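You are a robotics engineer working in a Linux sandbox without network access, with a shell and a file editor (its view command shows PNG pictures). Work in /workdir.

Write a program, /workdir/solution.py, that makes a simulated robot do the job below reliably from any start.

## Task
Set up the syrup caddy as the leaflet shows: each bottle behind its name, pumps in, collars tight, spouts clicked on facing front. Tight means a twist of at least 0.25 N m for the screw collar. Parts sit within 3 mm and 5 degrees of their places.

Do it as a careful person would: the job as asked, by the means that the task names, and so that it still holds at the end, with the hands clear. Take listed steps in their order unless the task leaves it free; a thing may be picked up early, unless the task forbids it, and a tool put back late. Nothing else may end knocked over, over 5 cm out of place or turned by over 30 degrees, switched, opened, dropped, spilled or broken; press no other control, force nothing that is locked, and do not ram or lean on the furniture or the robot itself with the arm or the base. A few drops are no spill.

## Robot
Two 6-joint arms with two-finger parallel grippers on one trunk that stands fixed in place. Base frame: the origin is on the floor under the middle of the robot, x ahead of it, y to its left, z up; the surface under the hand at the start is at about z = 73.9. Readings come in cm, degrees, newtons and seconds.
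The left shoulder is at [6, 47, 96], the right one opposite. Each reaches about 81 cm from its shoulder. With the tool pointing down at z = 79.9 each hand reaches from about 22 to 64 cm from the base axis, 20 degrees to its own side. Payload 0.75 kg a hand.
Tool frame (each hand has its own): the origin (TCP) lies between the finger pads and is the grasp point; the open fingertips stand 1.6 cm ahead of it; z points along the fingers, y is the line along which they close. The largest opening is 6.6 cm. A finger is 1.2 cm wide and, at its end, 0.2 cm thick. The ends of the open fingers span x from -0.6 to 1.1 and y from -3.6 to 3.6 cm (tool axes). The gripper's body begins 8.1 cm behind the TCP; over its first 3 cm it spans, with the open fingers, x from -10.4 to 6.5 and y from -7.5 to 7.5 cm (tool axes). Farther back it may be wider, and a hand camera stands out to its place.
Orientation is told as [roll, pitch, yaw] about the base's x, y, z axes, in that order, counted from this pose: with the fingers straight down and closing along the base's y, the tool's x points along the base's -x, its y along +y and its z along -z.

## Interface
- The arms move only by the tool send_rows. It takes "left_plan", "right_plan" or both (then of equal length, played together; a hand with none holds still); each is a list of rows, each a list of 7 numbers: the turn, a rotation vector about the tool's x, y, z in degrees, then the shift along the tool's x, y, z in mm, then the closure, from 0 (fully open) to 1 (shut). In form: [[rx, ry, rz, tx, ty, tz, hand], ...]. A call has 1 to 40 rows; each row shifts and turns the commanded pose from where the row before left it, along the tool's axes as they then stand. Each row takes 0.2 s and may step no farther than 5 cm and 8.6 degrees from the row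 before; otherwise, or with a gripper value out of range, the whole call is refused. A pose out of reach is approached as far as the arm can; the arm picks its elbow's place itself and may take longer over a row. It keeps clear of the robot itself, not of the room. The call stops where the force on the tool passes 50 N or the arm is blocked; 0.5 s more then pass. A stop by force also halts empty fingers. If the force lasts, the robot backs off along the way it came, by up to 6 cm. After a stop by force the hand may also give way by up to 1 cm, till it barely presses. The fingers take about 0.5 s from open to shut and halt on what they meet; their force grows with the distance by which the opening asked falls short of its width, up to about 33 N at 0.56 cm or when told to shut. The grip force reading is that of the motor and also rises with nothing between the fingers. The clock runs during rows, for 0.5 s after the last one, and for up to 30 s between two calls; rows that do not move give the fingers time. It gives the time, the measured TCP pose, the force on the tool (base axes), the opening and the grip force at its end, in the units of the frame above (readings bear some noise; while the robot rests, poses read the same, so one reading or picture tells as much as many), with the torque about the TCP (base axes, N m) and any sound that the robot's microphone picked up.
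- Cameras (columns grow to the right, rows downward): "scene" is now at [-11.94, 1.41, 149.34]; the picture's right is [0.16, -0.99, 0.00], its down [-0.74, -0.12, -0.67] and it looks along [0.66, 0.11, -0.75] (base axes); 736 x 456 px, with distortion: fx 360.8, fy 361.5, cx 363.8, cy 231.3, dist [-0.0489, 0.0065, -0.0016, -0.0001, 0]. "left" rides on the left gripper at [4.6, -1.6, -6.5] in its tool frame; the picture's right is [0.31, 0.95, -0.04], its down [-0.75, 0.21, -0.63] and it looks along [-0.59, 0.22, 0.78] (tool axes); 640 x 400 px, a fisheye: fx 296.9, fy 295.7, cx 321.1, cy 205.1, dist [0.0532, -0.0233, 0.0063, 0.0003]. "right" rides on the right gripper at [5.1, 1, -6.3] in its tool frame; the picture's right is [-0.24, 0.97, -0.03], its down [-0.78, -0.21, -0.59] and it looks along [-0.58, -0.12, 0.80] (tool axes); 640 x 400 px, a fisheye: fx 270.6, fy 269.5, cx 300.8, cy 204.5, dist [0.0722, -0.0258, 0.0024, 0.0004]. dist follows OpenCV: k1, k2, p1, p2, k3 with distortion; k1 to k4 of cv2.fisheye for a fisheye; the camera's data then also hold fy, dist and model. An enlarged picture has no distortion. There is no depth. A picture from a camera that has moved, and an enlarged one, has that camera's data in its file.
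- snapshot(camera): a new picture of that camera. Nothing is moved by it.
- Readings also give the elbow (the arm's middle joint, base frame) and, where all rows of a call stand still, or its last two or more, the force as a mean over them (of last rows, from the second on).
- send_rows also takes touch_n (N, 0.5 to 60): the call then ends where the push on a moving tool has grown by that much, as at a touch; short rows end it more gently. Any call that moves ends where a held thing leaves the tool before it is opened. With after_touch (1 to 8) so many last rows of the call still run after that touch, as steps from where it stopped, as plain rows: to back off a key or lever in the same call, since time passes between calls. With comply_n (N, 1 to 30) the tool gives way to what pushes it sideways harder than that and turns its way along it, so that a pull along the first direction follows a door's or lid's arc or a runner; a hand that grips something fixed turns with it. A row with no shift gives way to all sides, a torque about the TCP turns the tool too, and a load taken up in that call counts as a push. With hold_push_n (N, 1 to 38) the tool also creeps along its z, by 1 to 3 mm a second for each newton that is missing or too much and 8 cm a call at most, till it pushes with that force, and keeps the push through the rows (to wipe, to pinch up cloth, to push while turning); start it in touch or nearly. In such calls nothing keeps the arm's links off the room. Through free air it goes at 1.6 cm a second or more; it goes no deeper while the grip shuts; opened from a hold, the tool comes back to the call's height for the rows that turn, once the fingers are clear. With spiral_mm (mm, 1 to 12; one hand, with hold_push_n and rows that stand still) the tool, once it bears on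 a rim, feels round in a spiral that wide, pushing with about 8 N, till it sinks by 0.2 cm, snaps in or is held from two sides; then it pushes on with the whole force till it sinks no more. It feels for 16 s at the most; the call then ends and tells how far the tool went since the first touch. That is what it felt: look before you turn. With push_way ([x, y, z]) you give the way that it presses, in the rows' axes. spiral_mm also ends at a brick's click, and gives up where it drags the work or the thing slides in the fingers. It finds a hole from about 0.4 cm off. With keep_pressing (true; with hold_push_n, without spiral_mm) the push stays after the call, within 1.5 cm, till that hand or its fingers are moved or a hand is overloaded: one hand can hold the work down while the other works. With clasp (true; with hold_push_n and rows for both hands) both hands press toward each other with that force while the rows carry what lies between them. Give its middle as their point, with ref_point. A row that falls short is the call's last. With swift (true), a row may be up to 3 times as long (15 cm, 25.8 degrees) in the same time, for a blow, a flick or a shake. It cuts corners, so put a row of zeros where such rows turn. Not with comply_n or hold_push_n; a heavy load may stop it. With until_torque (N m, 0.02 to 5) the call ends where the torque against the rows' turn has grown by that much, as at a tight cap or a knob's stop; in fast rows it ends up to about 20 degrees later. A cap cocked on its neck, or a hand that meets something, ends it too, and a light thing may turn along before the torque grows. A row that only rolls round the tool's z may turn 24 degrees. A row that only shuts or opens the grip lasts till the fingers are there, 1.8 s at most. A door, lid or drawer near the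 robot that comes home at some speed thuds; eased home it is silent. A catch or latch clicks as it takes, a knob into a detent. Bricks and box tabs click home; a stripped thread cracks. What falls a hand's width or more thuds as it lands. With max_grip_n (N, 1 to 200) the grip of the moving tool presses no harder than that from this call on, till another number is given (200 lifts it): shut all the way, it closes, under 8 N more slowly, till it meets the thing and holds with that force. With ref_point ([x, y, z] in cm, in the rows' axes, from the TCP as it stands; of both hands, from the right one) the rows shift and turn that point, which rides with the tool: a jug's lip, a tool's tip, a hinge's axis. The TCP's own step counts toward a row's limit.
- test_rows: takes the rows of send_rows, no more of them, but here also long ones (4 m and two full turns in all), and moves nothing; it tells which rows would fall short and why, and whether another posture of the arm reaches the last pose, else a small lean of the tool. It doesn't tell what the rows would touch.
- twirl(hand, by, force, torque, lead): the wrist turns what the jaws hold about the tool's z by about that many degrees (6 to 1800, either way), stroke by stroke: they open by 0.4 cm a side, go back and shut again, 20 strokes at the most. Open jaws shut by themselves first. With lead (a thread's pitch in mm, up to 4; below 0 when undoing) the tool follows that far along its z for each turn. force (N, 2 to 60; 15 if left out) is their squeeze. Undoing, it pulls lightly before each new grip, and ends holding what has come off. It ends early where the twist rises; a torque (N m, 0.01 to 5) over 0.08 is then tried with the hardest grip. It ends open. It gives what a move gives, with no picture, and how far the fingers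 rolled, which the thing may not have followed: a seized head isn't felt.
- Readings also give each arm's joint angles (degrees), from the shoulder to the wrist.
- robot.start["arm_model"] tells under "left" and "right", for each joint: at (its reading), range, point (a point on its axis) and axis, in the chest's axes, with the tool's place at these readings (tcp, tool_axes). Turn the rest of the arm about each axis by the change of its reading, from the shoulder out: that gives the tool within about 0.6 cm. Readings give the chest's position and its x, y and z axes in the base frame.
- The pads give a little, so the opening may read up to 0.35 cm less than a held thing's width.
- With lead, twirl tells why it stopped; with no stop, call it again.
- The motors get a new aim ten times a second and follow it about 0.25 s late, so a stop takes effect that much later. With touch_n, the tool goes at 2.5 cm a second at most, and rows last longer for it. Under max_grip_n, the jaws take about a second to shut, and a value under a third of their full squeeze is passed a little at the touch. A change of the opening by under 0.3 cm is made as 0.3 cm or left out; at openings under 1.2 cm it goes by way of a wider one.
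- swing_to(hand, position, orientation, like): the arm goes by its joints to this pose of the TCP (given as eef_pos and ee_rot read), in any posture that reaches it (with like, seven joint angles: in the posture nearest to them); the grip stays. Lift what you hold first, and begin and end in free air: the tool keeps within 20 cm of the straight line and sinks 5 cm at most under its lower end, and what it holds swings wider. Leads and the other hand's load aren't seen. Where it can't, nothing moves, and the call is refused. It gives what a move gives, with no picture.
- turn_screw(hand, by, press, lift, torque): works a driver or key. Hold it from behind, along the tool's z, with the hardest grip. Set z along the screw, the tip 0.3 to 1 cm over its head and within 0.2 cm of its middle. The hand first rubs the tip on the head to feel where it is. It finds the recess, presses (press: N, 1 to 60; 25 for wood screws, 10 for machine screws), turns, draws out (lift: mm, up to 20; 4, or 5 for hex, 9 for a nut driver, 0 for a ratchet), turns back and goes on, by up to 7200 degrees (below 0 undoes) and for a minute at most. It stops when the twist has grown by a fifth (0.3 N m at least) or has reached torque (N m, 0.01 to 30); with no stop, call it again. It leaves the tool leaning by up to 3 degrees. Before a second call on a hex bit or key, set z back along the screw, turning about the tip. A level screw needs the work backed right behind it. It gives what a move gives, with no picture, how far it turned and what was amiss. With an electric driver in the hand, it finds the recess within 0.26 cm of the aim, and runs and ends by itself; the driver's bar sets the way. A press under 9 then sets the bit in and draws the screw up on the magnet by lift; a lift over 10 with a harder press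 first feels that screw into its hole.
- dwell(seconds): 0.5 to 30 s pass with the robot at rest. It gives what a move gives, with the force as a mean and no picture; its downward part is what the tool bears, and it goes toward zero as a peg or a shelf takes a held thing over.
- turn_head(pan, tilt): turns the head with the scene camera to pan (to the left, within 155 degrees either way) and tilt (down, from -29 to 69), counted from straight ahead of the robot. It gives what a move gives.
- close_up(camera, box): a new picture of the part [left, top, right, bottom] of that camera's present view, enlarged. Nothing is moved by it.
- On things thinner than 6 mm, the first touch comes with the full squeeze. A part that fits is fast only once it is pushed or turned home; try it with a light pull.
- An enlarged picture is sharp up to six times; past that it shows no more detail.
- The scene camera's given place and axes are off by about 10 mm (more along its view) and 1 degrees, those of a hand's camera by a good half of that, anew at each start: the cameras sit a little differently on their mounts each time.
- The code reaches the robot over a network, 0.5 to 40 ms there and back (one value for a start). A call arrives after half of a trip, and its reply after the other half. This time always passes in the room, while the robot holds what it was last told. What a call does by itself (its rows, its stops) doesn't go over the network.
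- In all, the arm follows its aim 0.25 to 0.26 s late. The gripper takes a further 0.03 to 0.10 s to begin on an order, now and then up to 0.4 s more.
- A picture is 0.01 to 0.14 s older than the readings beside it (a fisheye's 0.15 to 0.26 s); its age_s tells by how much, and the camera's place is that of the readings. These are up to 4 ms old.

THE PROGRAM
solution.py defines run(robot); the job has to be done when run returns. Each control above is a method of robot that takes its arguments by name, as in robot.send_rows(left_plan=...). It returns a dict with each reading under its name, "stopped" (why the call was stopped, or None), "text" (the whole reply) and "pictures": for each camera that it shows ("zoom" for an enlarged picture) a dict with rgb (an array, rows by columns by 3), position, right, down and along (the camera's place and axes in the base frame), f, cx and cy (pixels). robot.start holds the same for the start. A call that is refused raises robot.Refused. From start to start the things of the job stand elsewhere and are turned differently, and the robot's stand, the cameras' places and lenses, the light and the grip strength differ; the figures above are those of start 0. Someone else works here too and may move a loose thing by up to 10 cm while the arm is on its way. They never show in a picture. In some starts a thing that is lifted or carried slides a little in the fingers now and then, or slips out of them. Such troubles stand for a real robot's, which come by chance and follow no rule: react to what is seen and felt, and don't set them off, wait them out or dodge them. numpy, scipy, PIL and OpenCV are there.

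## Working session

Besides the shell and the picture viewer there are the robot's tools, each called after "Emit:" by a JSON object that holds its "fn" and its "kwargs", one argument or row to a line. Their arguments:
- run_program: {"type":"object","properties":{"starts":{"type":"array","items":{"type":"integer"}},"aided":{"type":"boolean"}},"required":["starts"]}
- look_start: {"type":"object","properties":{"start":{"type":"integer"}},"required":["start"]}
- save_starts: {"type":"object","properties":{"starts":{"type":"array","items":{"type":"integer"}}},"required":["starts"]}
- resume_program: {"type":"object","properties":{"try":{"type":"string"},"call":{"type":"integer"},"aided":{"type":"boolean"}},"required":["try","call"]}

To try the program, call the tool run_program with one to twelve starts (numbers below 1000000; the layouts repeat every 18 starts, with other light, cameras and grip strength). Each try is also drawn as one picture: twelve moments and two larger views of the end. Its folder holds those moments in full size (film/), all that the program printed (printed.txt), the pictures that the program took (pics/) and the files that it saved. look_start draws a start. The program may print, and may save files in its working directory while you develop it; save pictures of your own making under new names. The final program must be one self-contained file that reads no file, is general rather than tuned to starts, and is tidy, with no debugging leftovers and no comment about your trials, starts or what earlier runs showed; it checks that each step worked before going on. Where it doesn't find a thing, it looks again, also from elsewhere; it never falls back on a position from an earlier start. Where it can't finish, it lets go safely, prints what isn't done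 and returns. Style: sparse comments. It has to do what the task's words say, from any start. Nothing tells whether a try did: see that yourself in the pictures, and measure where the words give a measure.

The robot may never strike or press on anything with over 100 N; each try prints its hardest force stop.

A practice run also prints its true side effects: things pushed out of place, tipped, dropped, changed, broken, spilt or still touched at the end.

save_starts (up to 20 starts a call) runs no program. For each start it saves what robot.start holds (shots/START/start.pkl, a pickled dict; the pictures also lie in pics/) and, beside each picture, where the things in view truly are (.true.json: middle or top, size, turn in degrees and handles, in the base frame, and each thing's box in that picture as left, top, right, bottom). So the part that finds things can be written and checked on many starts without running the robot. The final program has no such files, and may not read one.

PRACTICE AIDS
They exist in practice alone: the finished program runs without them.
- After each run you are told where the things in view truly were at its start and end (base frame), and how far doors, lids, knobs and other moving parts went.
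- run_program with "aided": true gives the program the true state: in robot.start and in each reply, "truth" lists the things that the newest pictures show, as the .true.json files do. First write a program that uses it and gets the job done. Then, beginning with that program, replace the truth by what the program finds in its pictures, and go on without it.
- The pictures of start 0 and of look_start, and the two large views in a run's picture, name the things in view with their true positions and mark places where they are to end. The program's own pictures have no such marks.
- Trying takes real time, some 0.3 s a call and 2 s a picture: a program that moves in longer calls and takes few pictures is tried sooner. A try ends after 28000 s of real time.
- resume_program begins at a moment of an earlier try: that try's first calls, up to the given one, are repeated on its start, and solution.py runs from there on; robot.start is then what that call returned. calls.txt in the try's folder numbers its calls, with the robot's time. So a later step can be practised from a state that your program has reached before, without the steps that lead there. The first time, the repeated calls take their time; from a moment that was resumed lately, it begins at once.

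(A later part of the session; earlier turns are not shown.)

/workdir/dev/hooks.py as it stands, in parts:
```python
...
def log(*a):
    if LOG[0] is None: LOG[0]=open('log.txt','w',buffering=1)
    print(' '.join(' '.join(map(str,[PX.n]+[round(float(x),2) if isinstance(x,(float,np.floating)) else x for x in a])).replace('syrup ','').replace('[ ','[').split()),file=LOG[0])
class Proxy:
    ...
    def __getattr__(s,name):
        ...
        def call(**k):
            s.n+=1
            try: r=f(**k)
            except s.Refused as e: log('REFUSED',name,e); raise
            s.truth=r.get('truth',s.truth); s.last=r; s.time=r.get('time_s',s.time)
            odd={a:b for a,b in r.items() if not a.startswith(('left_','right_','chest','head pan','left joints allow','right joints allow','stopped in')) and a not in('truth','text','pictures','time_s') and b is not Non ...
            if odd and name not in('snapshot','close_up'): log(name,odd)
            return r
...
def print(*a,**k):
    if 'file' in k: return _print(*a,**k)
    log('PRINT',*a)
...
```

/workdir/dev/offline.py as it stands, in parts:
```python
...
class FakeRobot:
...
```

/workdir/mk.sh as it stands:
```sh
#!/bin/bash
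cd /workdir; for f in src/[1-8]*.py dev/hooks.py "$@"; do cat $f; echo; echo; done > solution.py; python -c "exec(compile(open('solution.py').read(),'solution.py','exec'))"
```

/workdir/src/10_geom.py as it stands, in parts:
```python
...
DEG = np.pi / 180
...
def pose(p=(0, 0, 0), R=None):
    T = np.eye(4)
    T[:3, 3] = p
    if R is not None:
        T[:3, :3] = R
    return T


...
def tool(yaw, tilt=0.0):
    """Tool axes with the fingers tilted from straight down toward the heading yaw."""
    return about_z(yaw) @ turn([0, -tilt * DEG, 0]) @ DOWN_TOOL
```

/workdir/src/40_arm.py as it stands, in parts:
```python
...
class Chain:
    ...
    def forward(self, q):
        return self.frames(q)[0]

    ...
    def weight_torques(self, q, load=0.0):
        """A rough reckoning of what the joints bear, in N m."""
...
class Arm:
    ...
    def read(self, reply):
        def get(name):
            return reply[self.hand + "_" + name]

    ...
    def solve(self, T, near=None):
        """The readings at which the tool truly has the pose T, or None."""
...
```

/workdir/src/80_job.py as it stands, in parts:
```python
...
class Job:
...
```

View /workdir/pics/a.png

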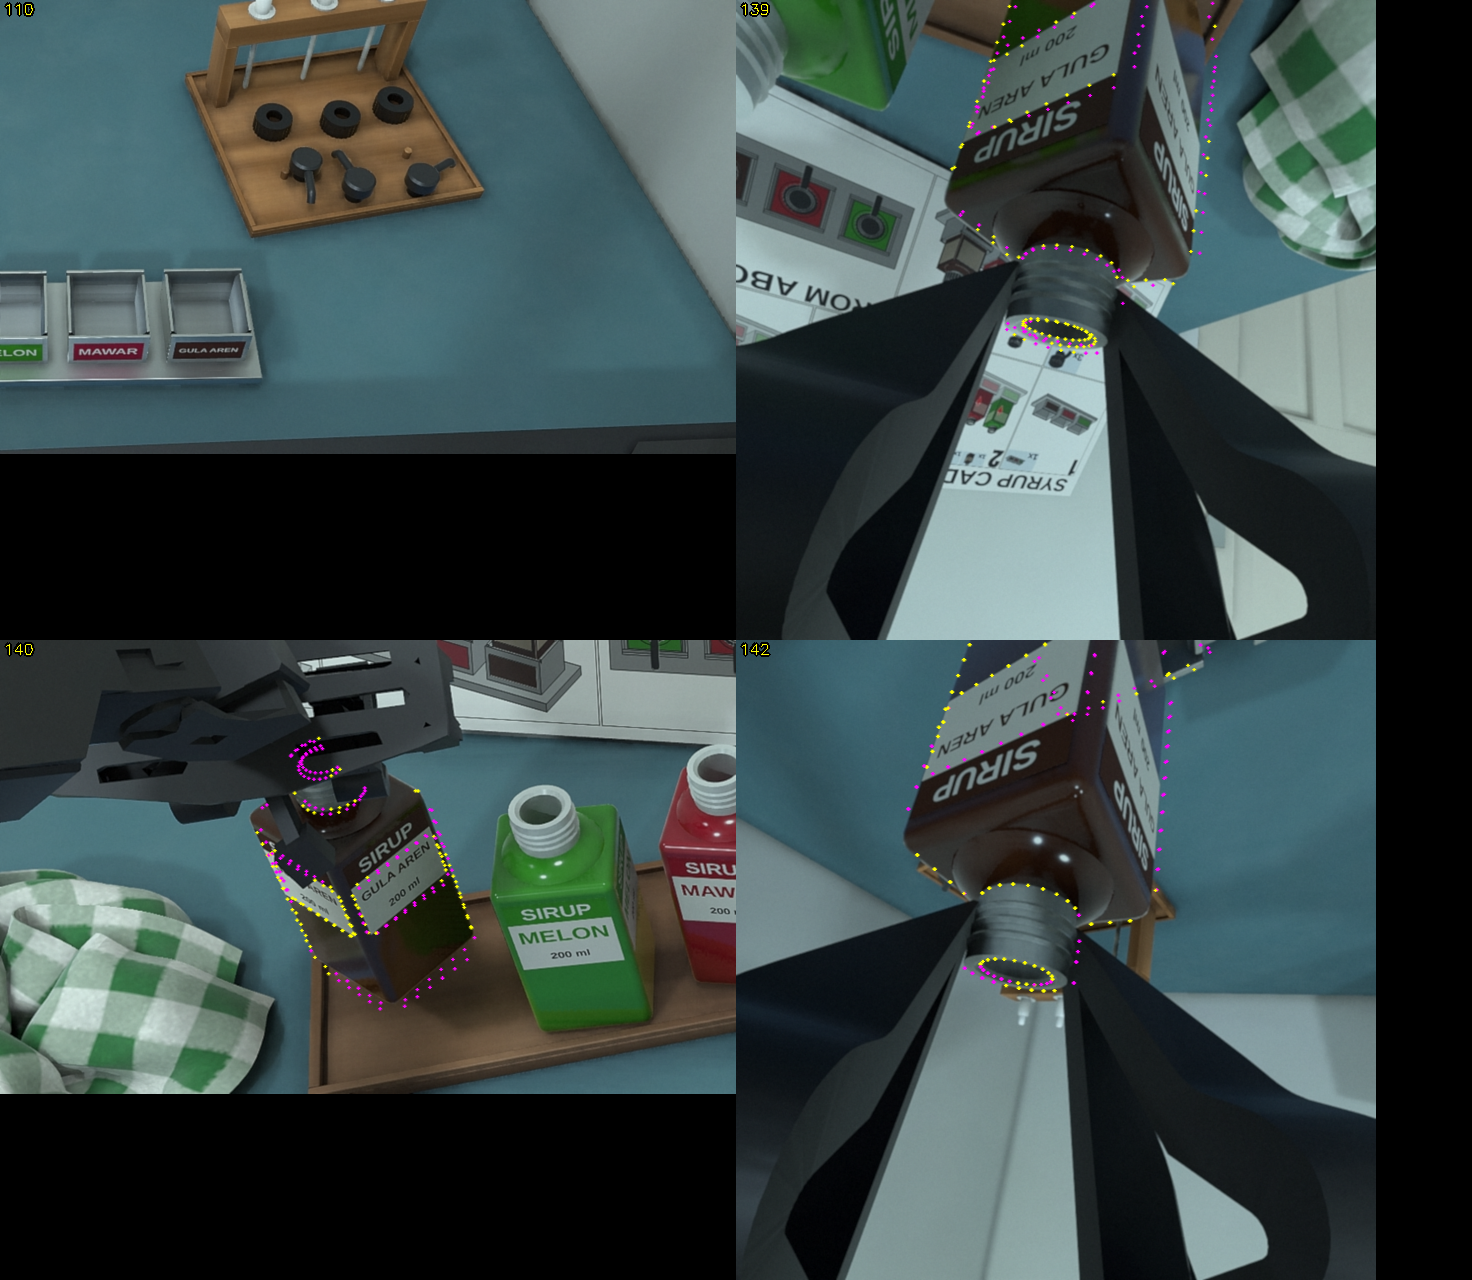

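```bash
cd /workdir && awk '$1>=335' runs/013_start0/log.txt | grep -v -E "CHECKP|refresh|caddy_shift|route|choose" | sed -e 's/ 0\.[0-9]s$//' | cut -c1-200 | head -130
```

```text
337 see see_held pump 1 [336, 337] sc 0.55 seen 0.75 x [0.1 0.05 0.01] [0.1 0.2 -0.1] [61.39 -29.97 97.71] yaw -0.0 lean 0.5 | true [61.5 -30.3 97.76] yaw -93 tilt 0
337 PUT_ON 0
340 see see_held pump 1 [339, 340] sc 0.52 seen 0.65 x [-0.11 0.01 0.14] [0.1 0.1 -0.1] [32.14 -15.09 99.57] yaw 38.5 lean 0.3 | true [32.2 -15.3 99.56] yaw -54 tilt 0
340 see put_on bottle 1 [339, 340] sc 0.71 seen 0.77 x [0.15 0.03 -0.07] [0. 0. 0.1] [31.93 -15.21 74.72] yaw 178.9 lean 0.3 | true [32. -15.6 74.9] yaw -1 tilt 0
342 settle [0.11 0.02 0.07]
351 lower True [0.14 0.07 0.03] [-1.8 -2.1 3.5]
353 jaws 3.7 3.73
355 see seated pump 1 [355] sc 0.58 seen 0.61 x [0.14 -0.02 0.24] [-0.7 0.9 0. ] [32.09 -15.28 87.51] yaw 178.5 lean 1.2 | true [32.2 -15.5 87.26] yaw -54 tilt 0
355 ADD_PART collar 1 t 580.1
361 TAKE
365 see take collar 1 [365] sc 0.75 seen 1.00 x [0.2 -0.08 -0.1 ] [-0.2 -0. 0. ] [55.04 -25.63 74.71] yaw 0.0 lean 0.1 | true [55.1 -25.9 74.7] yaw -57 tilt 0
367 settle [-0.03 0.04 0.13]
368 jaws 0 3.54
370 see see_held collar 1 [370] sc 0.77 seen 0.90 x [-0.01 0.12 0.06] [0.1 -0.1 0. ] [55.11 -25.46 77.64] yaw 0.0 lean 0.1 | true [55.1 -25.8 77.7] yaw -57 tilt 0
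370 PUT_ON 2
372 see see_held collar 1 [372] sc 0.76 seen 0.90 x [-0. 0. 0.01] [0. -0. -0.] [32.46 1.6 92.65] yaw 38.6 lean 0.4 | true [32.6 1.4 92.6] yaw -18 tilt 0
372 see put_on pump 1 [372] sc 0.60 seen 0.57 x [-0.01 0.03 -0. ] [0. 0. -0.] [32.33 1.44 87.51] yaw 178.4 lean 1.1 | true [32.5 1.2 87.26] yaw 49 tilt 0
378 settle [-0.01 0.04 -0.01]
382 lower True [-0.02 0.08 0.17] [-2. -4.4 7.6]
384 jaws 5.5 5.54
386 see seated collar 1 [386] sc 0.60 seen 0.65 x [-0.03 0.05 0.25] [0.1 0.2 0. ] [32.32 1.52 86.85] yaw 178.5 lean 0.2 | true [32.5 1.3 86.8] yaw -18 tilt 0
386 TIGHTEN 2
387 settle [-0. 0.06 0.06]
388 twirl {'fingers rolled': 631.0, 'strokes': 7}
389 twirl {'stopped': 'the twist at the wrist rose to the torque asked for', 'fingers rolled': 73.0, 'strokes': 3}
392 jaws 5.5 5.4
394 see collar_height collar 1 [394] sc 0.63 seen 0.74 x [-0.09 -0. -0.74] [0.1 -0. 0. ] [32.22 1.52 86.11] yaw 178.5 lean 0.3 | true [32.4 1.2 86. ] yaw -28 tilt 0
394 collar_height 0.33
394 ADD_PART collar 2 t 741.8
400 TAKE
404 see take collar 1 [404] sc 0.73 seen 1.00 x [0.24 -0.06 -0.06] [-0.1 -0.1 0. ] [55.23 -32.52 74.72] yaw 0.0 lean 0.1 | true [55.2 -32.9 74.7] yaw 162 tilt 0
406 settle [0.04 0.06 0.05]
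407 jaws 0 3.61
409 see see_held collar 1 [409] sc 0.70 seen 0.95 x [-0.03 0.09 0.07] [0. -0.3 0.1] [55.36 -32.49 77.66] yaw -0.2 lean 0.3 | true [55.3 -32.9 77.7] yaw 161 tilt 0
409 PUT_ON 1
411 see see_held collar 1 [411] sc 0.68 seen 0.95 x [-0.01 -0. 0.02] [0. -0.1 -0. ] [32.23 -6.62 92.59] yaw 58.7 lean 0.4 | true [32.3 -6.9 92.6] yaw -140 tilt 0
411 see put_on pump 1 [411] sc 0.61 seen 0.57 x [0.03 0.1 0.02] [0. 0. -0.] [32.17 -6.72 87.48] yaw 178.4 lean 1.9 | true [32.3 -7. 87.26] yaw -22 tilt 0
412 settle [0.03 -0.04 0.01]
416 lower True [0.19 0.18 0.23] [-2.3 -3.9 10. ]
418 jaws 5.5 5.51
420 see seated collar 1 [420] sc 0.62 seen 0.73 x [-0.08 -0.05 0.21] [0.4 -0.1 0. ] [32.07 -6.79 86.8 ] yaw 178.5 lean 0.4 | true [32.2 -7.1 86.8] yaw -141 tilt 0
420 TIGHTEN 1
421 settle [0.02 0.04 0.02]
422 twirl {'fingers rolled': 660.0, 'strokes': 5}
423 twirl {'stopped': 'the twist at the wrist rose to the torque asked for', 'fingers rolled': 70.0, 'strokes': 4}
426 jaws 5.5 5.45
428 see collar_height collar 1 [428] sc 0.58 seen 0.71 x [-0.03 -0.08 -0.72] [-0.1 0. 0. ] [32.04 -6.87 86.08] yaw 178.5 lean 0.3 | true [32.1 -7.2 86. ] yaw -145 tilt 0
428 collar_height 0.3
428 ADD_PART collar 3 t 867.6
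434 TAKE
438 see take collar 1 [438] sc 0.77 seen 0.93 x [0.23 -0.26 -0.14] [-0.1 0.1 0. ] [56.91 -38.58 74.67] yaw 0.0 lean 0.3 | true [56.9 -38.8 74.7] yaw 49 tilt 0
440 settle [0.05 0. 0.13]
441 jaws 0 3.55
443 see see_held collar 1 [443] sc 0.79 seen 0.88 x [-0.18 -0. 0.06] [0.1 -0.3 -0.2] [56.97 -38.32 77.71] yaw -0.1 lean 0.5 | true [56.9 -38.6 77.8] yaw 49 tilt 0
443 PUT_ON 0
445 see see_held collar 1 [445] sc 0.78 seen 0.88 x [-0.01 -0.01 0.02] [0. 0. -0.1] [32.17 -15.14 92.69] yaw 18.0 lean 0.3 | true [32.1 -15.4 92.7] yaw 67 tilt 0
445 see put_on pump 1 [445] sc 0.56 seen 0.63 x [0.06 0.07 -0. ] [0. 0. 0.] [32.15 -15.2 87.51] yaw 178.5 lean 1.2 | true [32.2 -15.5 87.26] yaw -54 tilt 0
446 settle [-0.02 -0.01 0.06]
450 lower False [0.24 0.36 0.7 ] [-2.8 -3.5 10.4]
452 see see_held collar 1 [452] sc 0.76 seen 0.88 x [-0. 0. -0.01] [-0.2 2.1 0.5] [32.25 -15.14 92.57] yaw 18.1 lean 2.2 | true [32.3 -15.3 92.5] yaw 67 tilt 2
452 see put_on pump 1 [452] sc 0.54 seen 0.63 x [0.03 0.03 0. ] [0. 0. 0.] [32.18 -15.18 87.51] yaw 178.5 lean 1.2 | true [32.2 -15.4 87.26] yaw -54 tilt 0
454 settle [-0.05 0.02 -0.02]
458 lower False [0.2 0.35 0.67] [-3.9 -3.6 12.3]
460 see see_held collar 1 [460] sc 0.78 seen 0.85 x [0. 0. -0.02] [-0.3 3.1 0.6] [32.22 -15.22 92.52] yaw 18.0 lean 3.3 | true [32.2 -15.4 92.4] yaw 67 tilt 3
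460 see put_on pump 1 [460] sc 0.54 seen 0.63 x [-0.03 -0.1 -0.01] [0. 0. 0.] [32.15 -15.28 87.5 ] yaw 178.6 lean 1.2 | true [32.2 -15.4 87.26] yaw -54 tilt 0
463 settle [-0.01 -0.04 -0.04]
467 lower True [-0.03 0.17 0.15] [-2.9 -2.7 8. ]
469 jaws 5.5 5.54
471 see seated collar 1 [471] sc 0.54 seen 0.67 x [-0.09 0.06 0.23] [0.2 0.2 -0. ] [32.07 -15.2 86.83] yaw 178.4 lean 0.3 | true [32.1 -15.4 86.8] yaw 67 tilt 0
471 TIGHTEN 0
473 settle [-0.03 -0.01 0.04]
474 twirl {'fingers rolled': 511.0, 'strokes': 5}
475 twirl {'fingers rolled': 120.0, 'strokes': 2}
476 twirl {'fingers rolled': 120.0, 'strokes': 2}
477 twirl {'stopped': 'the twist at the wrist rose to the torque asked for', 'fingers rolled': 11.0, 'strokes': 2}
480 jaws 5.5 5.53
482 see collar_height collar 1 [482] sc 0.48 seen 0.75 x [-0.11 0.03 -0.75] [0.6 -0.1 0. ] [31.96 -15.16 86.08] yaw 178.4 lean 0.8 | true [32. -15.4 86. ] yaw 63 tilt 0
482 collar_height 0.3
482 ADD_PART spout 1 t 1076.2
488 TAKE
492 see take spout 1 [492] sc 0.71 seen 1.00 x [0.07 -0.02 0.06] [-0.1 -0.1 0.2] [46.06 -31.92 74.57] yaw 15.4 lean 1.3 | true [46.05 -32.22 74.7 ] yaw 15 tilt 0
495 settle [-0.1 -0.01 0.04]
496 jaws 0 2.79
498 see see_held spout 1 [498] sc 0.56 seen 0.51 x [-0. -0.06 -0.02] [0.2 -0.4 -0.2] [46.01 -32.1 77.51] yaw 15.6 lean 0.6 | true [45.95 -32.42 77.6 ] yaw 15 tilt 0
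498 PUT_ON 2
500 see see_held spout 1 [500] sc 0.56 seen 0.51 x [-0. -0. 0.01] [-0. -0.1 -0.4] [32.35 1.56 92.87] yaw 178.6 lean 0.1 | true [32.5 1.34 92.9 ] yaw 178 tilt 1
500 see put_on collar 2 [500] sc 0.44 seen 0.49 x [0.03 -0.13 -0. ] [0. 0. 0.] [32.26 1.39 86.11] yaw 178.5 lean 0.3 | true [32.4 1.2 86. ] yaw -28 tilt 0
505 settle [-0.03 -0.03 -0.07]
508 lower True [0.01 0.12 0.24] [3.7 7.4 5.1]
509 send_rows {'heard': 'snap'}
509 press 12 [2.8 5. 13.4] [-0.29 0.12 -0.03] [32.07 1.63 92.93]
511 jaws 4.8 4.79
513 see seated spout 1 [513] sc 0.73 seen 0.96 x [-0.08 0.1 0.13] [-0.2 -0. -0.5] [32.18 1.48 89.82] yaw 177.9 lean 0.2 | true [32.3 1.24 89.9 ] yaw 178 tilt 0
513 FACE_FRONT 2
517 see face_front spout 1 [516] sc 0.63 seen 1.00 x [0.02 -0.03 -0.03] [0. 0. -0.2] [32.2 1.46 89.79] yaw 177.7 lean 0.0 | true [32.3 1.24 89.9 ] yaw 178 tilt 0
517 ADD_PART spout 2 t 1129.9
523 TAKE
527 see take spout 1 [527] sc 0.71 seen 1.00 x [0.2 -0.02 0.09] [-0.3 -0.2 -0.4] [46.48 -38.07 74.61] yaw -59.5 lean 1.0 | true [46.3 -38.41 74.7 ] yaw -60 tilt 0
530 settle [-0.09 0. 0.02]
531 jaws 0 2.79
533 see see_held spout 1 [533] sc 0.68 seen 0.85 x [-0. 0.1 0. ] [0.5 1.4 0.5] [46.48 -38.1 77.5 ] yaw -59.8 lean 0.6 | true [46.27 -38.33 77.6 ] yaw -59 tilt 0
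533 PUT_ON 1
535 see see_held spout 1 [535] sc 0.61 seen 0.85 x [-0.01 -0. 0.02] [-0.2 -0.2 -0. ] [32.2 -7.01 92.88] yaw 178.3 lean 0.3 | true [32.2 -7.23 92.9 ] yaw 179 tilt 1
535 see put_on collar 2 [535] sc 0.62 seen 0.50 x [0.03 0.01 0.01] [0. 0. -0.] [32.07 -6.86 86.08] yaw 178.4 lean 0.3 | true [32.1 -7.2 86. ] yaw -144 tilt 0
540 settle [-0.04 -0.03 -0.03]
543 lower True [0.09 0.03 0.22] [-1.1 -1.1 5.6]
544 send_rows {'heard': 'snap'}
544 press 12 [1.9 2.1 10.9] [-0.05 0.19 0. ] [32.39 -7.02 92.97]
546 jaws 4.8 4.8
548 see seated spout 1 [548] sc 0.58 seen 1.00 x [0.06 -0.04 0.15] [0.1 0.5 0. ] [32.11 -6.9 89.84] yaw 178.5 lean 0.6 | true [32.2 -7.23 89.9 ] yaw 179 tilt 0
548 FACE_FRONT 1
552 see face_front spout 1 [551] sc 0.58 seen 1.00 x [-0.01 -0.07 0.02] [0. 0. 0.2] [32.09 -6.97 89.86] yaw 178.7 lean 0.0 | true [32.2 -7.23 89.9 ] yaw 179 tilt 0
552 ADD_PART spout 3 t 1182.7
558 TAKE
562 see take spout 1 [562] sc 0.65 seen 0.95 x [0.09 0.01 0.06] [-0. -0.2 1.5] [48.74 -27.44 74.59] yaw 177.0 lean 1.9 | true [48.7 -27.81 74.7 ] yaw 176 tilt 0
564 settle [0.1 0.05 0.06]
565 jaws 0 2.79
567 see see_held spout 1 [567] sc 0.59 seen 0.86 x [0.01 -0.07 -0.04] [0.9 -1.2 0.1] [49.08 -27.4 77.53] yaw 176.8 lean 0.2 | true [49.1 -27.71 77.6 ] yaw 176 tilt 0
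567 PUT_ON 0
569 see see_held spout 1 [569] sc 0.62 seen 0.87 x [0. 0. -0.01] [0.3 -0.3 0.2] [32.09 -15.06 92.79] yaw 178.0 lean 0.6 | true [32.1 -15.28 92.7 ] yaw 177 tilt 1
569 see put_on collar 2 [569] sc 0.63 seen 0.50 x [0.03 0.07 0. ] [0. 0. -0.] [31.99 -15.08 86.08] yaw 178.4 lean 0.8 | true [32. -15.4 86. ] yaw 63 tilt 0
571 settle [-0.02 0.06 0.06]
574 send_rows {'heard': 'snap'}
574 lower True [0.04 0.06 0.19] [-3. -2. 6.]
576 jaws 4.8 4.79
578 see seated spout 1 [578] sc 0.69 seen 1.00 x [0.08 0.06 0.13] [-0.3 0.5 -0.4] [32.06 -15.05 89.82] yaw 178.0 lean 0.6 | true [32.1 -15.36 89.9 ] yaw 178 tilt 0
578 FACE_FRONT 0
582 see face_front spout 1 [581] sc 0.54 seen 0.97 x [0.02 0.03 -0.04] [0. 0. -0.4] [32.08 -15.02 89.77] yaw 177.6 lean 0.0 | true [32.1 -15.36 89.9 ] yaw 178 tilt 0
586 VERDICT [32.2 -7.1 73.9] yaw -1.0 lean 0.0 bottle palm(0.0 0.0 z0.94 y0 t0) rose(0.0 -0.1 z0.94 y0 t0) melo(0.1 -0.0 z0.94 y-2 t0) | p pump (0.0 0.1 z12.53 y-0 t0) (0.0 -0.1 z12.53 y-0 t0) (-0.0 -
586 END real 1508.58 cpu 143.55
```

```bash
cd /workdir && awk '($1>=30 && $1<=62) || ($1>=118 && $1<=260)' runs/013_start4/log.txt | grep -v -E "CHECKP|refresh|caddy_shift|syrup_c|confirm|scan" | sed -e 's/ 0\.[0-9]s$//' | cut -c1-200 | head -70; grep -E "collar_height [0-9]|twirl|lower" runs/013_start4/log.txt | cut -c1-150
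```

```text
31 see sight_caddy caddy 1 [31] sc 0.75 seen 0.53 x [-0.12 0.1 0.01] [0. 0.1 0.2] [48.74 -2.9 73.63] yaw -9.8 lean 0.1 | true [49.5 -3. 73. ] yaw -10 tilt 0
31 calibrate 1.03 73.74 [48.85 -2.98 73.74] yaw -10.0 lean 0.0
34 see sight_caddy caddy 1 [34] sc 0.72 seen 0.60 x [0.09 -0.01 0.11] [0.2 -0. 0. ] [48.94 -2.98 73.85] yaw -9.9 lean 0.2 | true [49.5 -3. 73. ] yaw -10 tilt 0
34 calibrate 1.03 73.74 [48.96 -3.01 73.74] yaw -9.8 lean 0.0
39 drag [39. -5.67 73.74] yaw -9.8 lean 0.0 [32. -7. 73.74] yaw 0.0 lean 0.0
43 see fetch_caddy caddy 1 [43] sc 0.68 seen 0.49 x [-0.08 0.04 -0.04] [-0. 0.3 0.3] [48.87 -2.97 73.7 ] yaw -9.5 lean 0.3 | true [49.5 -3. 73. ] yaw -10 tilt 0
45 jaws 0 2.66
49 jaws 5.3 5.25
54 see new_stance caddy 1 [54] sc 0.77 seen 1.00 x [0.69 -0.16 -0.03] [-0.2 -0.2 -3.9] [33.34 -7.9 73.71] yaw -5.6 lean 0.3 | true [33.7 -7.8 73. ] yaw -6 tilt 0
54 calibrate 1.03 73.72 [33.3 -7.88 73.72] yaw -5.6 lean 0.0
54 SIGHT_CADDY
59 see sight_caddy caddy 1 [59] sc 0.67 seen 0.77 x [0.34 0.99 -1.1 ] [2.4 -0.7 -4.2] [33.68 -6.78 72.62] yaw -9.8 lean 2.5 | true [33.7 -7.8 73. ] yaw -6 tilt 0
59 calibrate 1.03 73.64 [33.76 -8.11 73.64] yaw -6.3 lean 0.0
62 see sight_caddy caddy 1 [62] sc 0.75 seen 0.69 x [0.01 0.22 -0.05] [0.8 0.2 -0.1] [33.76 -7.86 73.58] yaw -6.4 lean 0.8 | true [33.7 -7.8 73. ] yaw -6 tilt 0
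62 calibrate 1.03 73.6 [33.81 -8.13 73.6 ] yaw -6.5 lean 0.0
124 name_colours [103.29 31. 24.18] [44.03 107.06 52.15] [51.57 36.29 28.58]
124 ADD_PART bottle 1 t 173.0
128 choose 0.99 left slant 25.0 pick 24.87 place 25.0 [33.98 -8.12 74.03] yaw -6.8 lean 0.0
128 TAKE
133 see take bottle 1 [129, 133] sc 0.55 seen 1.00 x [-0.32 -0.14 0.31] [0.1 -0.2 -0. ] [50.94 30.62 74.13] yaw 1.4 lean 0.3 | true [50.4 31.1 73.8] yaw 92 tilt 0
133 see take bottle 1 [133] sc 0.72 seen 0.98 x [-0.06 0.08 -0.39] [-0.3 -0.2 -0.5] [50.92 30.64 73.74] yaw 0.9 lean 0.3 | true [50.4 31.1 73.8] yaw 92 tilt 0
136 settle [-0.03 -0.02 0.04]
137 jaws 0 2.55
140 see see_held bottle 1 [139, 140] sc 0.49 seen 0.72 x [-0.36 0.01 -0.23] [-0. 0.9 -0.5] [50.98 30.47 76.94] yaw 1.5 lean 0.5 | true [50.5 31. 76.7] yaw 92 tilt 0
140 see see_held bottle 1 [139, 140] sc 0.43 seen 0.71 x [-0.06 -0.03 -0.11] [-0.4 11.2 -0.9] [51.06 30.41 76.69] yaw 2.1 lean 1.2 | true [50.5 31. 76.7] yaw 92 tilt 0
140 PUT_ON 1
140 route 23 [[49, 30, 89], [43, 24, 89], [43, 14, 90], [43, 5, 91], [43, -4, 92], [38, -8, 92]]
141 send_rows {'stopped': 'stopped in row 26 (left hand): the arm was blocked; the commanded pose is now the measured one', 'stops so far': 1}
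142 swing_to {'stops so far': 1}
142 PRINT add_part: the left arm was stopped: stopped in row 26 (left hand): the arm was blocked; the commanded pose is now the measured one
143 send_rows {'stops so far': 1}
143 SET_DOWN
143 route 22 [[39, -5, 92], [40, 5, 92], [40, 15, 92], [41, 25, 92], [44, 32, 92], [51, 31, 90]]
144 send_rows {'stops so far': 1}
146 see see_held bottle 1 [145, 146] sc 0.22 seen 0.72 x [-0.18 -0.06 0.41] [0.6 -2.2 -1.4] [51.27 30.05 76.54] yaw 2.0 lean 2.9 | true [51.5 30.2 76.1] yaw 90 tilt 18
146 see see_held bottle 1 [145, 146] sc 0.45 seen 0.67 x [0.01 0.03 0.24] [-2.4 -7.9 1.1] [53.97 28.49 77.33] yaw 0.9 lean 20.5 | true [51.5 30.2 76.1] yaw 90 tilt 18
147 send_rows {'stops so far': 1}
148 send_rows {'stops so far': 1}
149 send_rows {'stops so far': 1}
150 send_rows {'stops so far': 1}
150 lower True [0.18 -0.12 0.17] [0.3 1. 7.8]
151 send_rows {'stops so far': 1}
152 send_rows {'stops so far': 1}
152 jaws 4.5 4.44
153 send_rows {'stops so far': 1}
154 send_rows {'stops so far': 1}
155 send_rows {'stops so far': 1}
156 swing_to {'stops so far': 1}
156 ADD_PART bottle 1 t 235.3
159 see seated bottle 1 [159] sc 0.09 seen 0.87 x [0. 0. -0.03] [-0.3 -0.2 -1.3] [33.07 -16.22 74. ] yaw 171.9 lean 0.4 | true [55.1 16.7 73.8] yaw 22 tilt 0
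160 see seated bottle 1 [160] sc 0.11 seen 0.87 x [-0. -0. -0.06] [-0.1 -0.2 1.4] [34.03 -8.15 73.97] yaw 174.5 lean 0.3 | true [55.1 16.7 73.8] yaw 22 tilt 0
161 see seated bottle 1 [161] sc 0.10 seen 0.87 x [-0.01 -0.05 -0.1 ] [-0.2 -0.1 3.7] [34.95 -0.17 73.93] yaw 176.9 lean 0.3 | true [55.1 16.7 73.8] yaw 22 tilt 0
165 choose 0.99 left slant 25.0 pick 24.78 place 25.0 [33.98 -8.12 74.03] yaw -6.8 lean 0.0
165 TAKE
167 send_rows {'stops so far': 1}
168 swing_to {'stops so far': 1}
169 send_rows {'stops so far': 1}
170 see take bottle 1 [166, 170] sc 0.54 seen 1.00 x [-0.33 -0.16 0.34] [0.3 -0.4 0.1] [50.58 30.51 74.11] yaw 2.0 lean 0.4 | true [50. 31. 73.8] yaw 92 tilt 0
170 see take bottle 1 [170] sc 0.70 seen 0.99 x [-0.08 0.14 -0.38] [-0.3 -0.1 -0.3] [50.53 30.6 73.73] yaw 1.7 lean 0.3 | true [50. 31. 73.8] yaw 92 tilt 0
171 send_rows {'stops so far': 1}
172 send_rows {'stops so far': 1}
172 settle [0.02 -0.05 0.09]
173 send_rows {'stops so far': 1}
173 jaws 0 2.55
174 send_rows {'stops so far': 1}
176 see see_held bottle 1 [175, 176] sc 0.50 seen 0.72 x [-0.36 -0.01 -0.23] [0.5 0.8 -0.4] [50.56 30.29 77.02] yaw 1.8 lean 0.5 | true [50.1 30.8 76.8] yaw 92 tilt 0
176 PUT_ON 1
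176 route 23 [[48, 29, 89], [43, 24, 89], [43, 14, 90], [43, 5, 91], [43, -4, 92], [38, -8, 92]]
177 send_rows {'stopped': 'stopped in row 26 (left hand): the arm was blocked; the commanded pose is now the measured one', 'stops so far': 2}
178 swing_to {'stops so far': 2}
150 lower True [0.18 -0.12 0.17] [0.3 1. 7.8] 0.0s
186 lower True [0.16 -0.08 0.11] [-1.1 0.9 0.3] 0.0s
222 lower True [0.34 -0.18 0.48] [0.4 -0.9 6.8] 0.0s
258 lower True [0.14 -0.31 0.31] [-1.3 2. 8.2] 0.0s
288 lower True [0.09 -0.09 0.22] [-2.3 3.7 8. ] 0.0s
323 lower True [0.25 -0.34 0.34] [-0.4 -1.7 5.6] 0.0s
357 lower True [-0.03 0.02 0.1 ] [-1.4 -2.4 0.2] 0.1s
394 lower True [0.1 0.17 0.3 ] [-2.1 -1.8 7.3] 0.1s
428 lower True [0.09 0.1 0.12] [-2.5 -2. 1.6] 0.1s
455 lower False [0.33 0.18 0.65] [-0.5 -1.5 3.8] 0.0s
465 lower False [0.28 0.18 0.7 ] [-2.1 -2.7 6.6] 0.0s
474 lower False [0.25 0.2 0.66] [-2.6 -5.3 10.5] 0.1s
482 lower True [0.12 -0. -0.07] [-0.3 -0.4 2.7] 0.0s
518 lower False [0.24 0.18 0.69] [-1.7 -2. 12. ] 0.0s
527 lower False [0.09 0.16 0.67] [-2.8 -5.2 5.9] 0.0s
538 lower False [0.13 0.21 0.77] [-3.7 -7.6 7.8] 0.0s
546 lower True [0.27 0.18 0.12] [0.2 -0.2 0.7] 0.0s
579 lower False [0.24 0.25 0.68] [-1.8 -2.6 6.4] 0.0s
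587 lower False [0.18 0.26 0.65] [-1.9 -2.8 7.9] 0.1s
595 lower False [0.11 0.2 0.64] [-2.7 -4.7 7.7] 0.0s
603 lower True [0.07 -0.06 0.08] [-1.6 -1.6 0.8] 0.0s
637 lower True [-0.02 0.16 0.12] [-0.9 -1.3 6.9] 0.0s
644 twirl {'stopped': 'the arm has no room for the strokes', 'stops so far': 3, 'fingers rolled': 385.0, 'strokes': 7}
649 collar_height 0.53 0.1s
658 twirl {'stopped': 'the twist at the wrist rose to the torque asked for', 'stops so far': 3, 'fingers rolled': 276.0, 'strokes': 4}
663 collar_height 0.35 0.1s
672 twirl {'stopped': 'the twist at the wrist rose to the torque asked for', 'stops so far': 3, 'fingers rolled': 49.0, 'strokes': 2}
677 collar_height 0.34 0.1s
700 lower True [0.03 0.15 0.17] [-2.3 -0.6 8.8] 0.0s
707 twirl {'stopped': 'the twist at the wrist rose to the torque asked for', 'stops so far': 3, 'fingers rolled': 646.0, 'strokes': 8}
712 collar_height 0.4 0.1s
720 twirl {'stopped': 'the twist at the wrist rose to the torque asked for', 'stops so far': 3, 'fingers rolled': 26.0, 'strokes': 2}
725 collar_height 0.37 0.1s
733 twirl {'stopped': 'the twist at the wrist rose to the torque asked for', 'stops so far': 3, 'fingers rolled': 27.0, 'strokes': 2}
738 collar_height 0.34 0.1s
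764 lower True [0.11 0.18 0.25] [-2.3 -1. 5.8] 0.0s
771 twirl {'stops so far': 3, 'fingers rolled': 660.0, 'strokes': 6}
772 twirl {'stopped': 'the twist at the wrist rose to the torque asked for', 'stops so far': 3, 'fingers rolled': 9.0, 'strokes': 2}
777 collar_height 0.44 0.1s
785 twirl {'stopped': 'the twist at the wrist rose to the torque asked for', 'stops so far': 3, 'fingers rolled': 10.0, 'strokes': 2}
790 collar_height 0.41 0.1s
799 twirl {'stopped': 'the twist at the wrist rose to the torque asked for', 'stops so far': 3, 'fingers rolled': 10.0, 'strokes': 2}
804 collar_height 0.41 0.1s
```

```bash
cd /workdir && grep -E "calibrate|sight_caddy" runs/013_start4/log.txt | tail -22 | sed -e 's/ [0-9]\.[0-9]s$//' | cut -c1-190; awk '($1>=236 && $1<=262)' runs/013_start4/log.txt | grep -E "see_held|route|put_on|choose" | cut -c1-190; grep -E "^ *(141|177|213|644|658|707) " runs/013_start4/calls.txt | cut -c1-300; ls runs/013_start4 runs/013_start4/film
```

```text
62 see sight_caddy caddy 1 [62] sc 0.75 seen 0.69 x [0.01 0.22 -0.05] [0.8 0.2 -0.1] [33.76 -7.86 73.58] yaw -6.4 lean 0.8 | true [33.7 -7.8 73. ] yaw -6 tilt 0
62 calibrate 1.03 73.6 [33.81 -8.13 73.6 ] yaw -6.5 lean 0.0
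65 see sight_caddy caddy 1 [65] sc 0.79 seen 0.91 x [0.16 -0.08 0.13] [-0.4 -0. 0.2] [33.96 -8.23 73.73] yaw -6.3 lean 0.4 | true [33.7 -7.8 73. ] yaw -6 tilt 0
65 calibrate 1.03 73.41 [33.87 -8.14 73.41] yaw -6.7 lean 0.0
68 see sight_caddy caddy 1 [68] sc 0.75 seen 0.64 x [-0.03 -0.08 -0.05] [-0.3 0.1 0.1] [33.84 -8.23 73.35] yaw -6.6 lean 0.3 | true [33.7 -7.8 73. ] yaw -6 tilt 0
68 calibrate 1.03 73.27 [33.98 -8.19 73.27] yaw -6.8 lean 0.0
71 see sight_caddy caddy 1 [71] sc 0.72 seen 0.83 x [-0.07 -0.01 -0.22] [-0.3 0.3 -0.1] [33.9 -8.21 73.06] yaw -6.9 lean 0.4 | true [33.7 -7.8 73. ] yaw -6 tilt 0
71 calibrate 1.03 73.23 [33.9 -8.1 73.23] yaw -6.8 lean 0.0
74 see sight_caddy caddy 1 [74] sc 0.69 seen 0.97 x [-0. -0.01 0.07] [-0.2 -0.1 -0.2] [33.91 -8.12 73.3 ] yaw -7.0 lean 0.2 | true [33.7 -7.8 73. ] yaw -6 tilt 0
74 calibrate 1.03 73.24 [33.93 -8.12 73.24] yaw -6.9 lean 0.0
83 see sight_caddy caddy 1 [83] sc 0.77 seen 0.56 x [-0.02 -0.07 -0.06] [-0.1 -0.1 0.2] [33.92 -8.18 73.18] yaw -6.7 lean 0.2 | true [33.7 -7.8 73. ] yaw -6 tilt 0
83 calibrate 1.04 73.19 [33.99 -8.11 73.19] yaw -6.8 lean 0.0
86 see sight_caddy caddy 1 [86] sc 0.67 seen 0.59 x [0.03 0. -0.04] [-0. -0.3 0.2] [34.03 -8.11 73.15] yaw -6.6 lean 0.3 | true [33.7 -7.8 73. ] yaw -6 tilt 0
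86 calibrate 1.04 73.15 [33.99 -8.12 73.15] yaw -6.8 lean 0.0
89 see sight_caddy caddy 1 [89] sc 0.75 seen 0.46 x [-0.06 -0.11 -0.01] [-0.3 -0. -0.2] [33.93 -8.25 73.14] yaw -6.9 lean 0.3 | true [33.7 -7.8 73. ] yaw -6 tilt 0
89 calibrate 1.04 73.17 [33.99 -8.12 73.17] yaw -6.8 lean 0.0
92 see sight_caddy caddy 1 [92] sc 0.64 seen 0.49 x [0.01 0.09 0.02] [-0.1 -0.2 -0. ] [34.01 -8.04 73.18] yaw -6.8 lean 0.3 | true [33.7 -7.8 73. ] yaw -6 tilt 0
92 calibrate 1.04 73.16 [33.99 -8.11 73.16] yaw -6.8 lean 0.0
95 see sight_caddy caddy 1 [95] sc 0.72 seen 0.54 x [-0.03 -0.02 0.04] [-0.2 -0.1 -0.2] [33.97 -8.14 73.2 ] yaw -6.9 lean 0.2 | true [33.7 -7.8 73. ] yaw -6 tilt 0
95 calibrate 1.04 73.17 [33.99 -8.11 73.17] yaw -6.8 lean 0.0
98 see sight_caddy caddy 1 [98] sc 0.72 seen 0.55 x [-0.02 -0.03 -0.03] [-0.1 -0.4 -0. ] [33.99 -8.14 73.14] yaw -6.8 lean 0.4 | true [33.7 -7.8 73. ] yaw -6 tilt 0
98 calibrate 1.04 73.15 [33.98 -8.12 73.15] yaw -6.8 lean 0.0
237 choose 0.99 left slant 25.0 pick 24.83 place 25.0 [33.98 -8.12 74.03] yaw -6.8 lean 0.0 0.0s
248 see see_held bottle 1 [247, 248] sc 0.43 seen 0.71 x [-0. 0.01 -0.1 ] [-0.4 -0.7 -0.9] [50.58 30.67 76.67] yaw 2.1 lean 1.3 | true [50. 31.3 76.6] yaw 92 tilt 0 0.2s
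248 see see_held bottle 1 [247, 248] sc 0.43 seen 0.71 x [0. 0.01 -0.1 ] [-0.4 -0.7 -0.9] [50.58 30.67 76.67] yaw 2.1 lean 1.3 | true [50. 31.3 76.6] yaw 92 tilt 0 0.3s
248 route 22 [[50, 31, 91], [44, 28, 93], [41, 20, 93], [39, 10, 93], [36, 1, 93], [34, -8, 93]] 0.6s
251 see see_held bottle 1 [250, 251] sc 0.50 seen 0.69 x [-0.06 0.01 0.16] [-0. 1.2 0.2] [33.9 -7.93 79.88] yaw -7.0 lean 1.4 | true [33.6 -7.7 79.7] yaw 83 tilt 1 0.2s
251 see see_held bottle 1 [250, 251] sc 0.51 seen 0.69 x [-0.07 0.01 0.19] [-0. 1.3 0.3] [33.9 -7.92 79.86] yaw -7.1 lean 1.6 | true [33.6 -7.7 79.7] yaw 83 tilt 1 0.4s
251 see put_on caddy 1 [250, 251] sc 0.63 seen 0.66 x [0.05 -0.01 -0.14] [0. 0. 0.2] [34.03 -8.13 73.01] yaw -6.6 lean 0.0 | true [33.7 -7.8 73. ] yaw -6 tilt 0 0.1s
141 207.4 s send_rows
177 259.7 s send_rows
213 311.9 s send_rows
644 1025.7 s twirl
658 1085.6 s twirl
707 1272.7 s twirl
runs/013_start4:
calls.txt
ck_bottle1.pkl
ck_bottle2.pkl
ck_bottle3.pkl
ck_collar1.pkl
ck_collar2.pkl
ck_collar3.pkl
ck_end.pkl
ck_pump1.pkl
ck_pump2.pkl
ck_pump3.pkl
film
film.png
fits.pkl
log.txt
pics
printed.txt
solution.py

runs/013_start4/film:
00_0s.png
01_46s.png
02_78s.png
03_133s.png
04_220s.png
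05_348s.png
06_490s.png
07_679s.png
08_841s.png
09_1086s.png
10_1342s.png
11_1544s.png
```

```bash
cd /workdir && sed -i "s/'stopped in'))/'stopped in','stops so far'))/" dev/hooks.py && cat > dev/peek.py <<'E'
def main(robot):
    log({k:v for k,v in robot.start.items() if k not in('pictures','truth','arm_model','text')})
    r=robot.close_up(camera='scene',box=[200,130,560,353]); robot.snapshot(camera='left'); robot.snapshot(camera='right')
    for t in r.get('truth',[]):
        if 'centre' in t: log(t['name'],t['centre'],t.get('foot_top_z'),t.get('yaw'),t.get('tilt'))
E
./mk.sh dev/peek.py
```

```text
(no output)
```

Emit:
{"fn": "resume_program", "kwargs": {
  "try": "013_start4",
  "call": 141,
  "aided": true
}}

```text
start 4: the program ran to its end; ended at 208 s after 3 calls; force stops 0; side effects: syrups bottle1 is still touched; picture: runs/014_start4/film.png
truly, at the start (base frame, cm): syrup caddy middle [49.5, -3.0, 75.6], turned -100.0 degrees; palm sugar syrup bottle middle [52.3, 23.7, 79.8], turned 30.0 degrees; syrup pump middle [55.8, -24.3, 81.4], turned 95.0 degrees; melon syrup bottle middle [50.4, 31.1, 79.8], turned 92.0 degrees; syrup pump middle [57.7, -30.2, 81.4], turned -4.0 degrees; rose syrup bottle middle [55.1, 16.7, 79.8], turned 22.0 degrees; syrup pump middle [59.7, -36.1, 81.4], turned -102.0 degrees; screw collar middle [50.7, -25.1, 74.8], turned 158.0 degrees; pump spout middle [43.9, -27.7, 75.2], turned 116.0 degrees; screw collar middle [53.2, -31.5, 74.8], turned -129.0 degrees; pump spout middle [45.9, -33.3, 75.2], turned 154.0 degrees; screw collar middle [54.6, -40.0, 74.8], turned 21.0 degrees; pump spout middle [47.3, -40.3, 75.2], turned 70.0 degrees; pump stand middle [51.2, -32.4, 78.9],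 turned -72.0 degrees; bottle board middle [52.9, 23.9, 73.6], turned -80.0 degrees
truly, at the end (base frame, cm): syrup caddy middle [33.7, -7.8, 75.6], turned -96.0 degrees; palm sugar syrup bottle middle [52.3, 23.7, 79.8], turned 30.0 degrees; syrup pump middle [55.8, -24.3, 81.4], turned 95.0 degrees; melon syrup bottle middle [39.5, -7.7, 80.8], turned 84.0 degrees; syrup pump middle [57.7, -30.2, 81.4], turned -4.0 degrees; rose syrup bottle middle [55.1, 16.7, 79.8], turned 22.0 degrees; syrup pump middle [59.7, -36.1, 81.4], turned -102.0 degrees; screw collar middle [50.7, -25.1, 74.8], turned 158.0 degrees; pump spout middle [43.9, -27.7, 75.2], turned 116.0 degrees; screw collar middle [53.2, -31.5, 74.8], turned -129.0 degrees; pump spout middle [45.9, -33.3, 75.2], turned 154.0 degrees; screw collar middle [54.6, -40.0, 74.8], turned 21.0 degrees; pump spout middle [47.3, -40.3, 75.2], turned 70.0 degrees; pump stand middle [51.2, -32.4, 78.9], turned -72.0 degrees; bottle board middle [52.9, 23.9, 73.6], turned -80.0 degrees
```

```bash
cd /workdir && cat runs/014_start4/log.txt | cut -c1-900 | head -8; ls runs/014_start4/pics; python - <<'E'
import cv2,glob,numpy as np
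fs=sorted(glob.glob('/workdir/runs/014_start4/pics/*.png'))[-3:-1]
ims=[cv2.resize(cv2.imread(f),(640,400)) for f in fs]; cv2.imwrite('/workdir/pics/a.png',np.hstack(ims))
E
```

```text
0 {'stopped': 'stopped in row 26 (left hand): the arm was blocked; the commanded pose is now the measured one', 'time_s': 207.4, 'left_eef_pos': [38.54, -6.35, 86.75], 'left_ee_rot': [4.0, -19.4, -55.1], 'left_force': [-4.0, 6.4, -4.0], 'left_moment': [-0.06, -0.04, -0.04], 'left_finger_gap': 2.55, 'left_grip_force': 32.5, 'left_joint angles': [60.4, 49.0, 0.0, 51.8, -6.5, 60.5, 8.2], 'left_elbow': [19.1, 23.91, 111.19], 'right_eef_pos': [27.4, -52.99, 104.67], 'right_ee_rot': [-0.4, -1.0, -2.3], 'right_force': [2.0, -0.4, 1.4], 'right_moment': [0.01, 0.1, 0.01], 'right_finger_gap': 6.55, 'right_grip_force': 0.0, 'right_joint angles': [-15.4, -26.6, 0.0, 118.3, -0.2, 87.3, -13.2], 'right_elbow': [-1.79, -44.81, 125.5], "left joints allow a turn about the tool's z of": [180.0, -160.0], 'chest position': [-0.0, -0.0, 95.99], 'chest axes': [[1.0, 0.0, 0.0], [0.0, 1.0, 0.0], [0.0, 0.0, 1.0]]
3 caddy [33.7, -7.8, 75.6] [73.0, 78.2] -96.0 0
3 palm sugar bottle [52.3, 23.7, 79.8] [73.8, 85.9] 30.0 0
3 pump [55.8, -24.3, 81.4] [74.5, 88.3] 95.0 0
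3 melon bottle [39.3, -7.8, 80.8] [74.1, 87.5] 84.0 14
3 pump [57.7, -30.2, 81.4] [74.5, 88.3] -4.0 0
3 rose bottle [55.1, 16.7, 79.8] [73.8, 85.9] 22.0 0
3 pump [59.7, -36.1, 81.4] [74.5, 88.3] -102.0 0
170_zoom.json
170_zoom.png
171_left.json
171_left.png
172_right.json
172_right.png
```

View /workdir/pics/a.png

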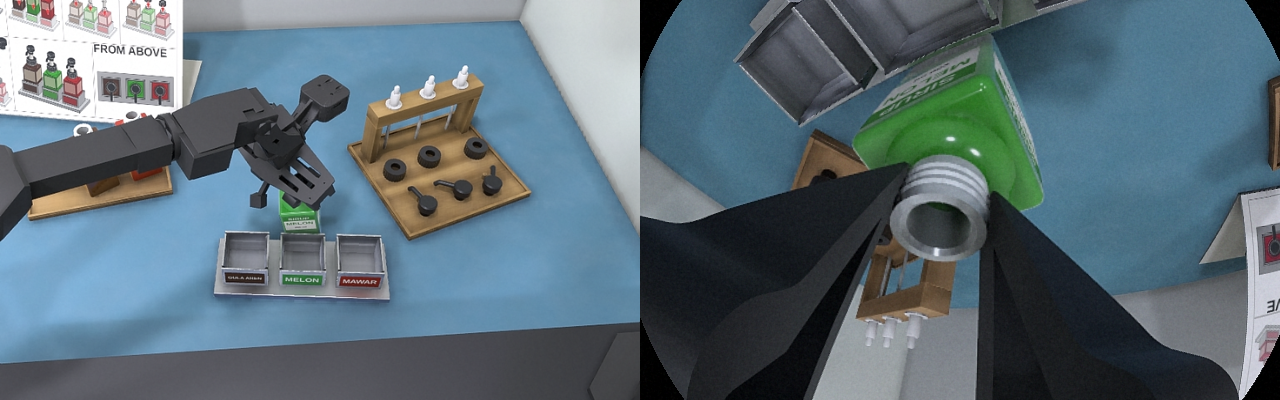

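```bash
cd /workdir && cat dev/load.py; cat > t.py <<'E'
exec(open('dev/offline.py').read())
np.set_printoptions(precision=1,suppress=True)
job=Job(FakeRobot(4)); A=job.left; A.load=.3
qm=np.radians([60.4,49,51.8,-6.5,60.5,8.2]); print(A.chain.forward(qm)[:3,3],A.chain.weight_torques(qm,.3), A.chain.limits.T/DEG)
for p,y in (([50,31,89],-42),([43,14,90],-43),([43,5,91],-44),([43,-4,92],-45),([43,-9,92],-45),([38.5,-7,92],-45),([34,-8,92],-45),([32,-15,93],-60)):
  for sl in (25,35,45):
    q=A.solve(pose(p,tool(y,sl)))
    print(p,sl,None if q is None else (q/DEG,A.chain.weight_torques(q,.3)))
E
python t.py
```

```text
import pickle, glob, time, sys, os, json
for f in sorted(glob.glob('/workdir/src/[1-8]*.py'))+['/workdir/dev/viz.py']: exec(compile(open(f).read(),f,'exec'))
[38.6 -6.3 86.7] [ 0.  11.1  4.9  0.1  0.5 -0. ] [[-175. -104.    2. -175. -105. -175.]
 [ 175.   70.  178.  175.  126.  175.]]
[50, 31, 89] 25 (array([ 15.3,  15.7, 106.9,  18.6,  36.6, -39.7]), array([ 0. ,  7.6,  4.3, -0.3,  0.5,  0. ]))
[50, 31, 89] 35 (array([ 13.2,  13.5, 114.4,  39.1,  26.1, -60.5]), array([ 0. ,  7.2,  4.3, -0.3,  0.4, -0. ]))
[50, 31, 89] 45 (array([ 11.1,  12.9, 120.9,  75.8,  21.9, -97.9]), array([ 0. ,  7. ,  4.1, -0.4, -0.1, -0. ]))
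[43, 14, 90] 25 (array([ 41.5,  18. , 101.1,   1.1,  36.3,  -2.3]), array([ 0. ,  8. ,  4.5, -0. ,  0.7, -0. ]))
[43, 14, 90] 35 (array([ 41.3,  14.9, 109.8,   2.7,  20.8,  -4. ]), array([ 0. ,  7.6,  4.5, -0. ,  0.9, -0. ]))
[43, 14, 90] 45 None
[43, 5, 91] 25 (array([49.4, 28.3, 82.1, -3.2, 45.1,  7.2]), array([ 0. ,  9.3,  4.8,  0.1,  0.7, -0. ]))
[43, 5, 91] 35 (array([49.8, 24.3, 92.4, -6.9, 29. , 10.8]), array([ 0. ,  9. ,  4.8,  0.1,  0.9, -0. ]))
[43, 5, 91] 45 (array([ 50.2,  22.1, 101.1, -20. ,  13.3,  23.9]), array([ 0. ,  8.7,  4.7,  0.1,  1. , -0. ]))
[43, -4, 92] 25 (array([55.4, 43.3, 53.6, -5.1, 58.9, 12.1]), array([ 0. , 10.9,  5. ,  0.1,  0.6, -0. ]))
[43, -4, 92] 35 (array([56. , 37. , 68.4, -9.7, 40.9, 16.4]), array([ 0. , 10.4,  5.1,  0.2,  0.8, -0. ]))
[43, -4, 92] 45 (array([ 56.6,  33.4,  79.5, -20.3,  24.6,  26.9]), array([ 0. , 10.1,  5.1,  0.2,  0.9, -0. ]))
[43, -9, 92] 25 None
[43, -9, 92] 35 (array([ 58.9,  47.5,  49.1, -10.4,  50. ,  18.2]), array([ 0. , 11.3,  5.2,  0.2,  0.8, -0. ]))
[43, -9, 92] 45 (array([ 59.6,  42. ,  63.8, -19.7,  32.2,  27.4]), array([ 0. , 11. ,  5.3,  0.3,  0.9, -0. ]))
[38.5, -7, 92] 25 (array([61.1, 43.8, 52.7, -7.7, 59.9, 18.5]), array([ 0. , 10.9,  5. ,  0.2,  0.6, -0. ]))
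[38.5, -7, 92] 35 (array([ 62. ,  37.6,  67.4, -14.4,  42.5,  24.8]), array([ 0. , 10.5,  5.1,  0.2,  0.8, -0. ]))
[38.5, -7, 92] 45 (array([ 62.9,  34. ,  78.4, -28.5,  27.4,  38.7]), array([ 0. , 10.2,  5.1,  0.3,  0.8, -0. ]))
[34, -8, 92] 25 (array([ 65.8,  40.8,  58.1, -10.1,  58.2,  24.4]), array([ 0. , 10.6,  5. ,  0.2,  0.6, -0. ]))
[34, -8, 92] 35 (array([ 67. ,  35.4,  71.4, -18.7,  42.2,  32.5]), array([ 0. , 10.2,  5. ,  0.3,  0.7, -0. ]))
[34, -8, 92] 45 (array([ 68.2,  32.2,  81.5, -35.7,  28.8,  49.1]), array([ 0. ,  9.9,  5. ,  0.4,  0.7, -0. ]))
[32, -15, 93] 25 None
[32, -15, 93] 35 (array([68.7, 47. , 48.1, -6.5, 50.8, 11.3]), array([ 0. , 11.3,  5.3,  0.1,  0.9, -0. ]))
[32, -15, 93] 45 (array([ 69.2,  41.1,  63.4, -12.4,  32. ,  17.1]), array([ 0. , 11. ,  5.3,  0.2,  1. , -0. ]))
```

```bash
cd /workdir && python dev/ov.py 013_start0 4 0.6 237 240 256 445 394 500 513 516
```

```text
(no output)
```

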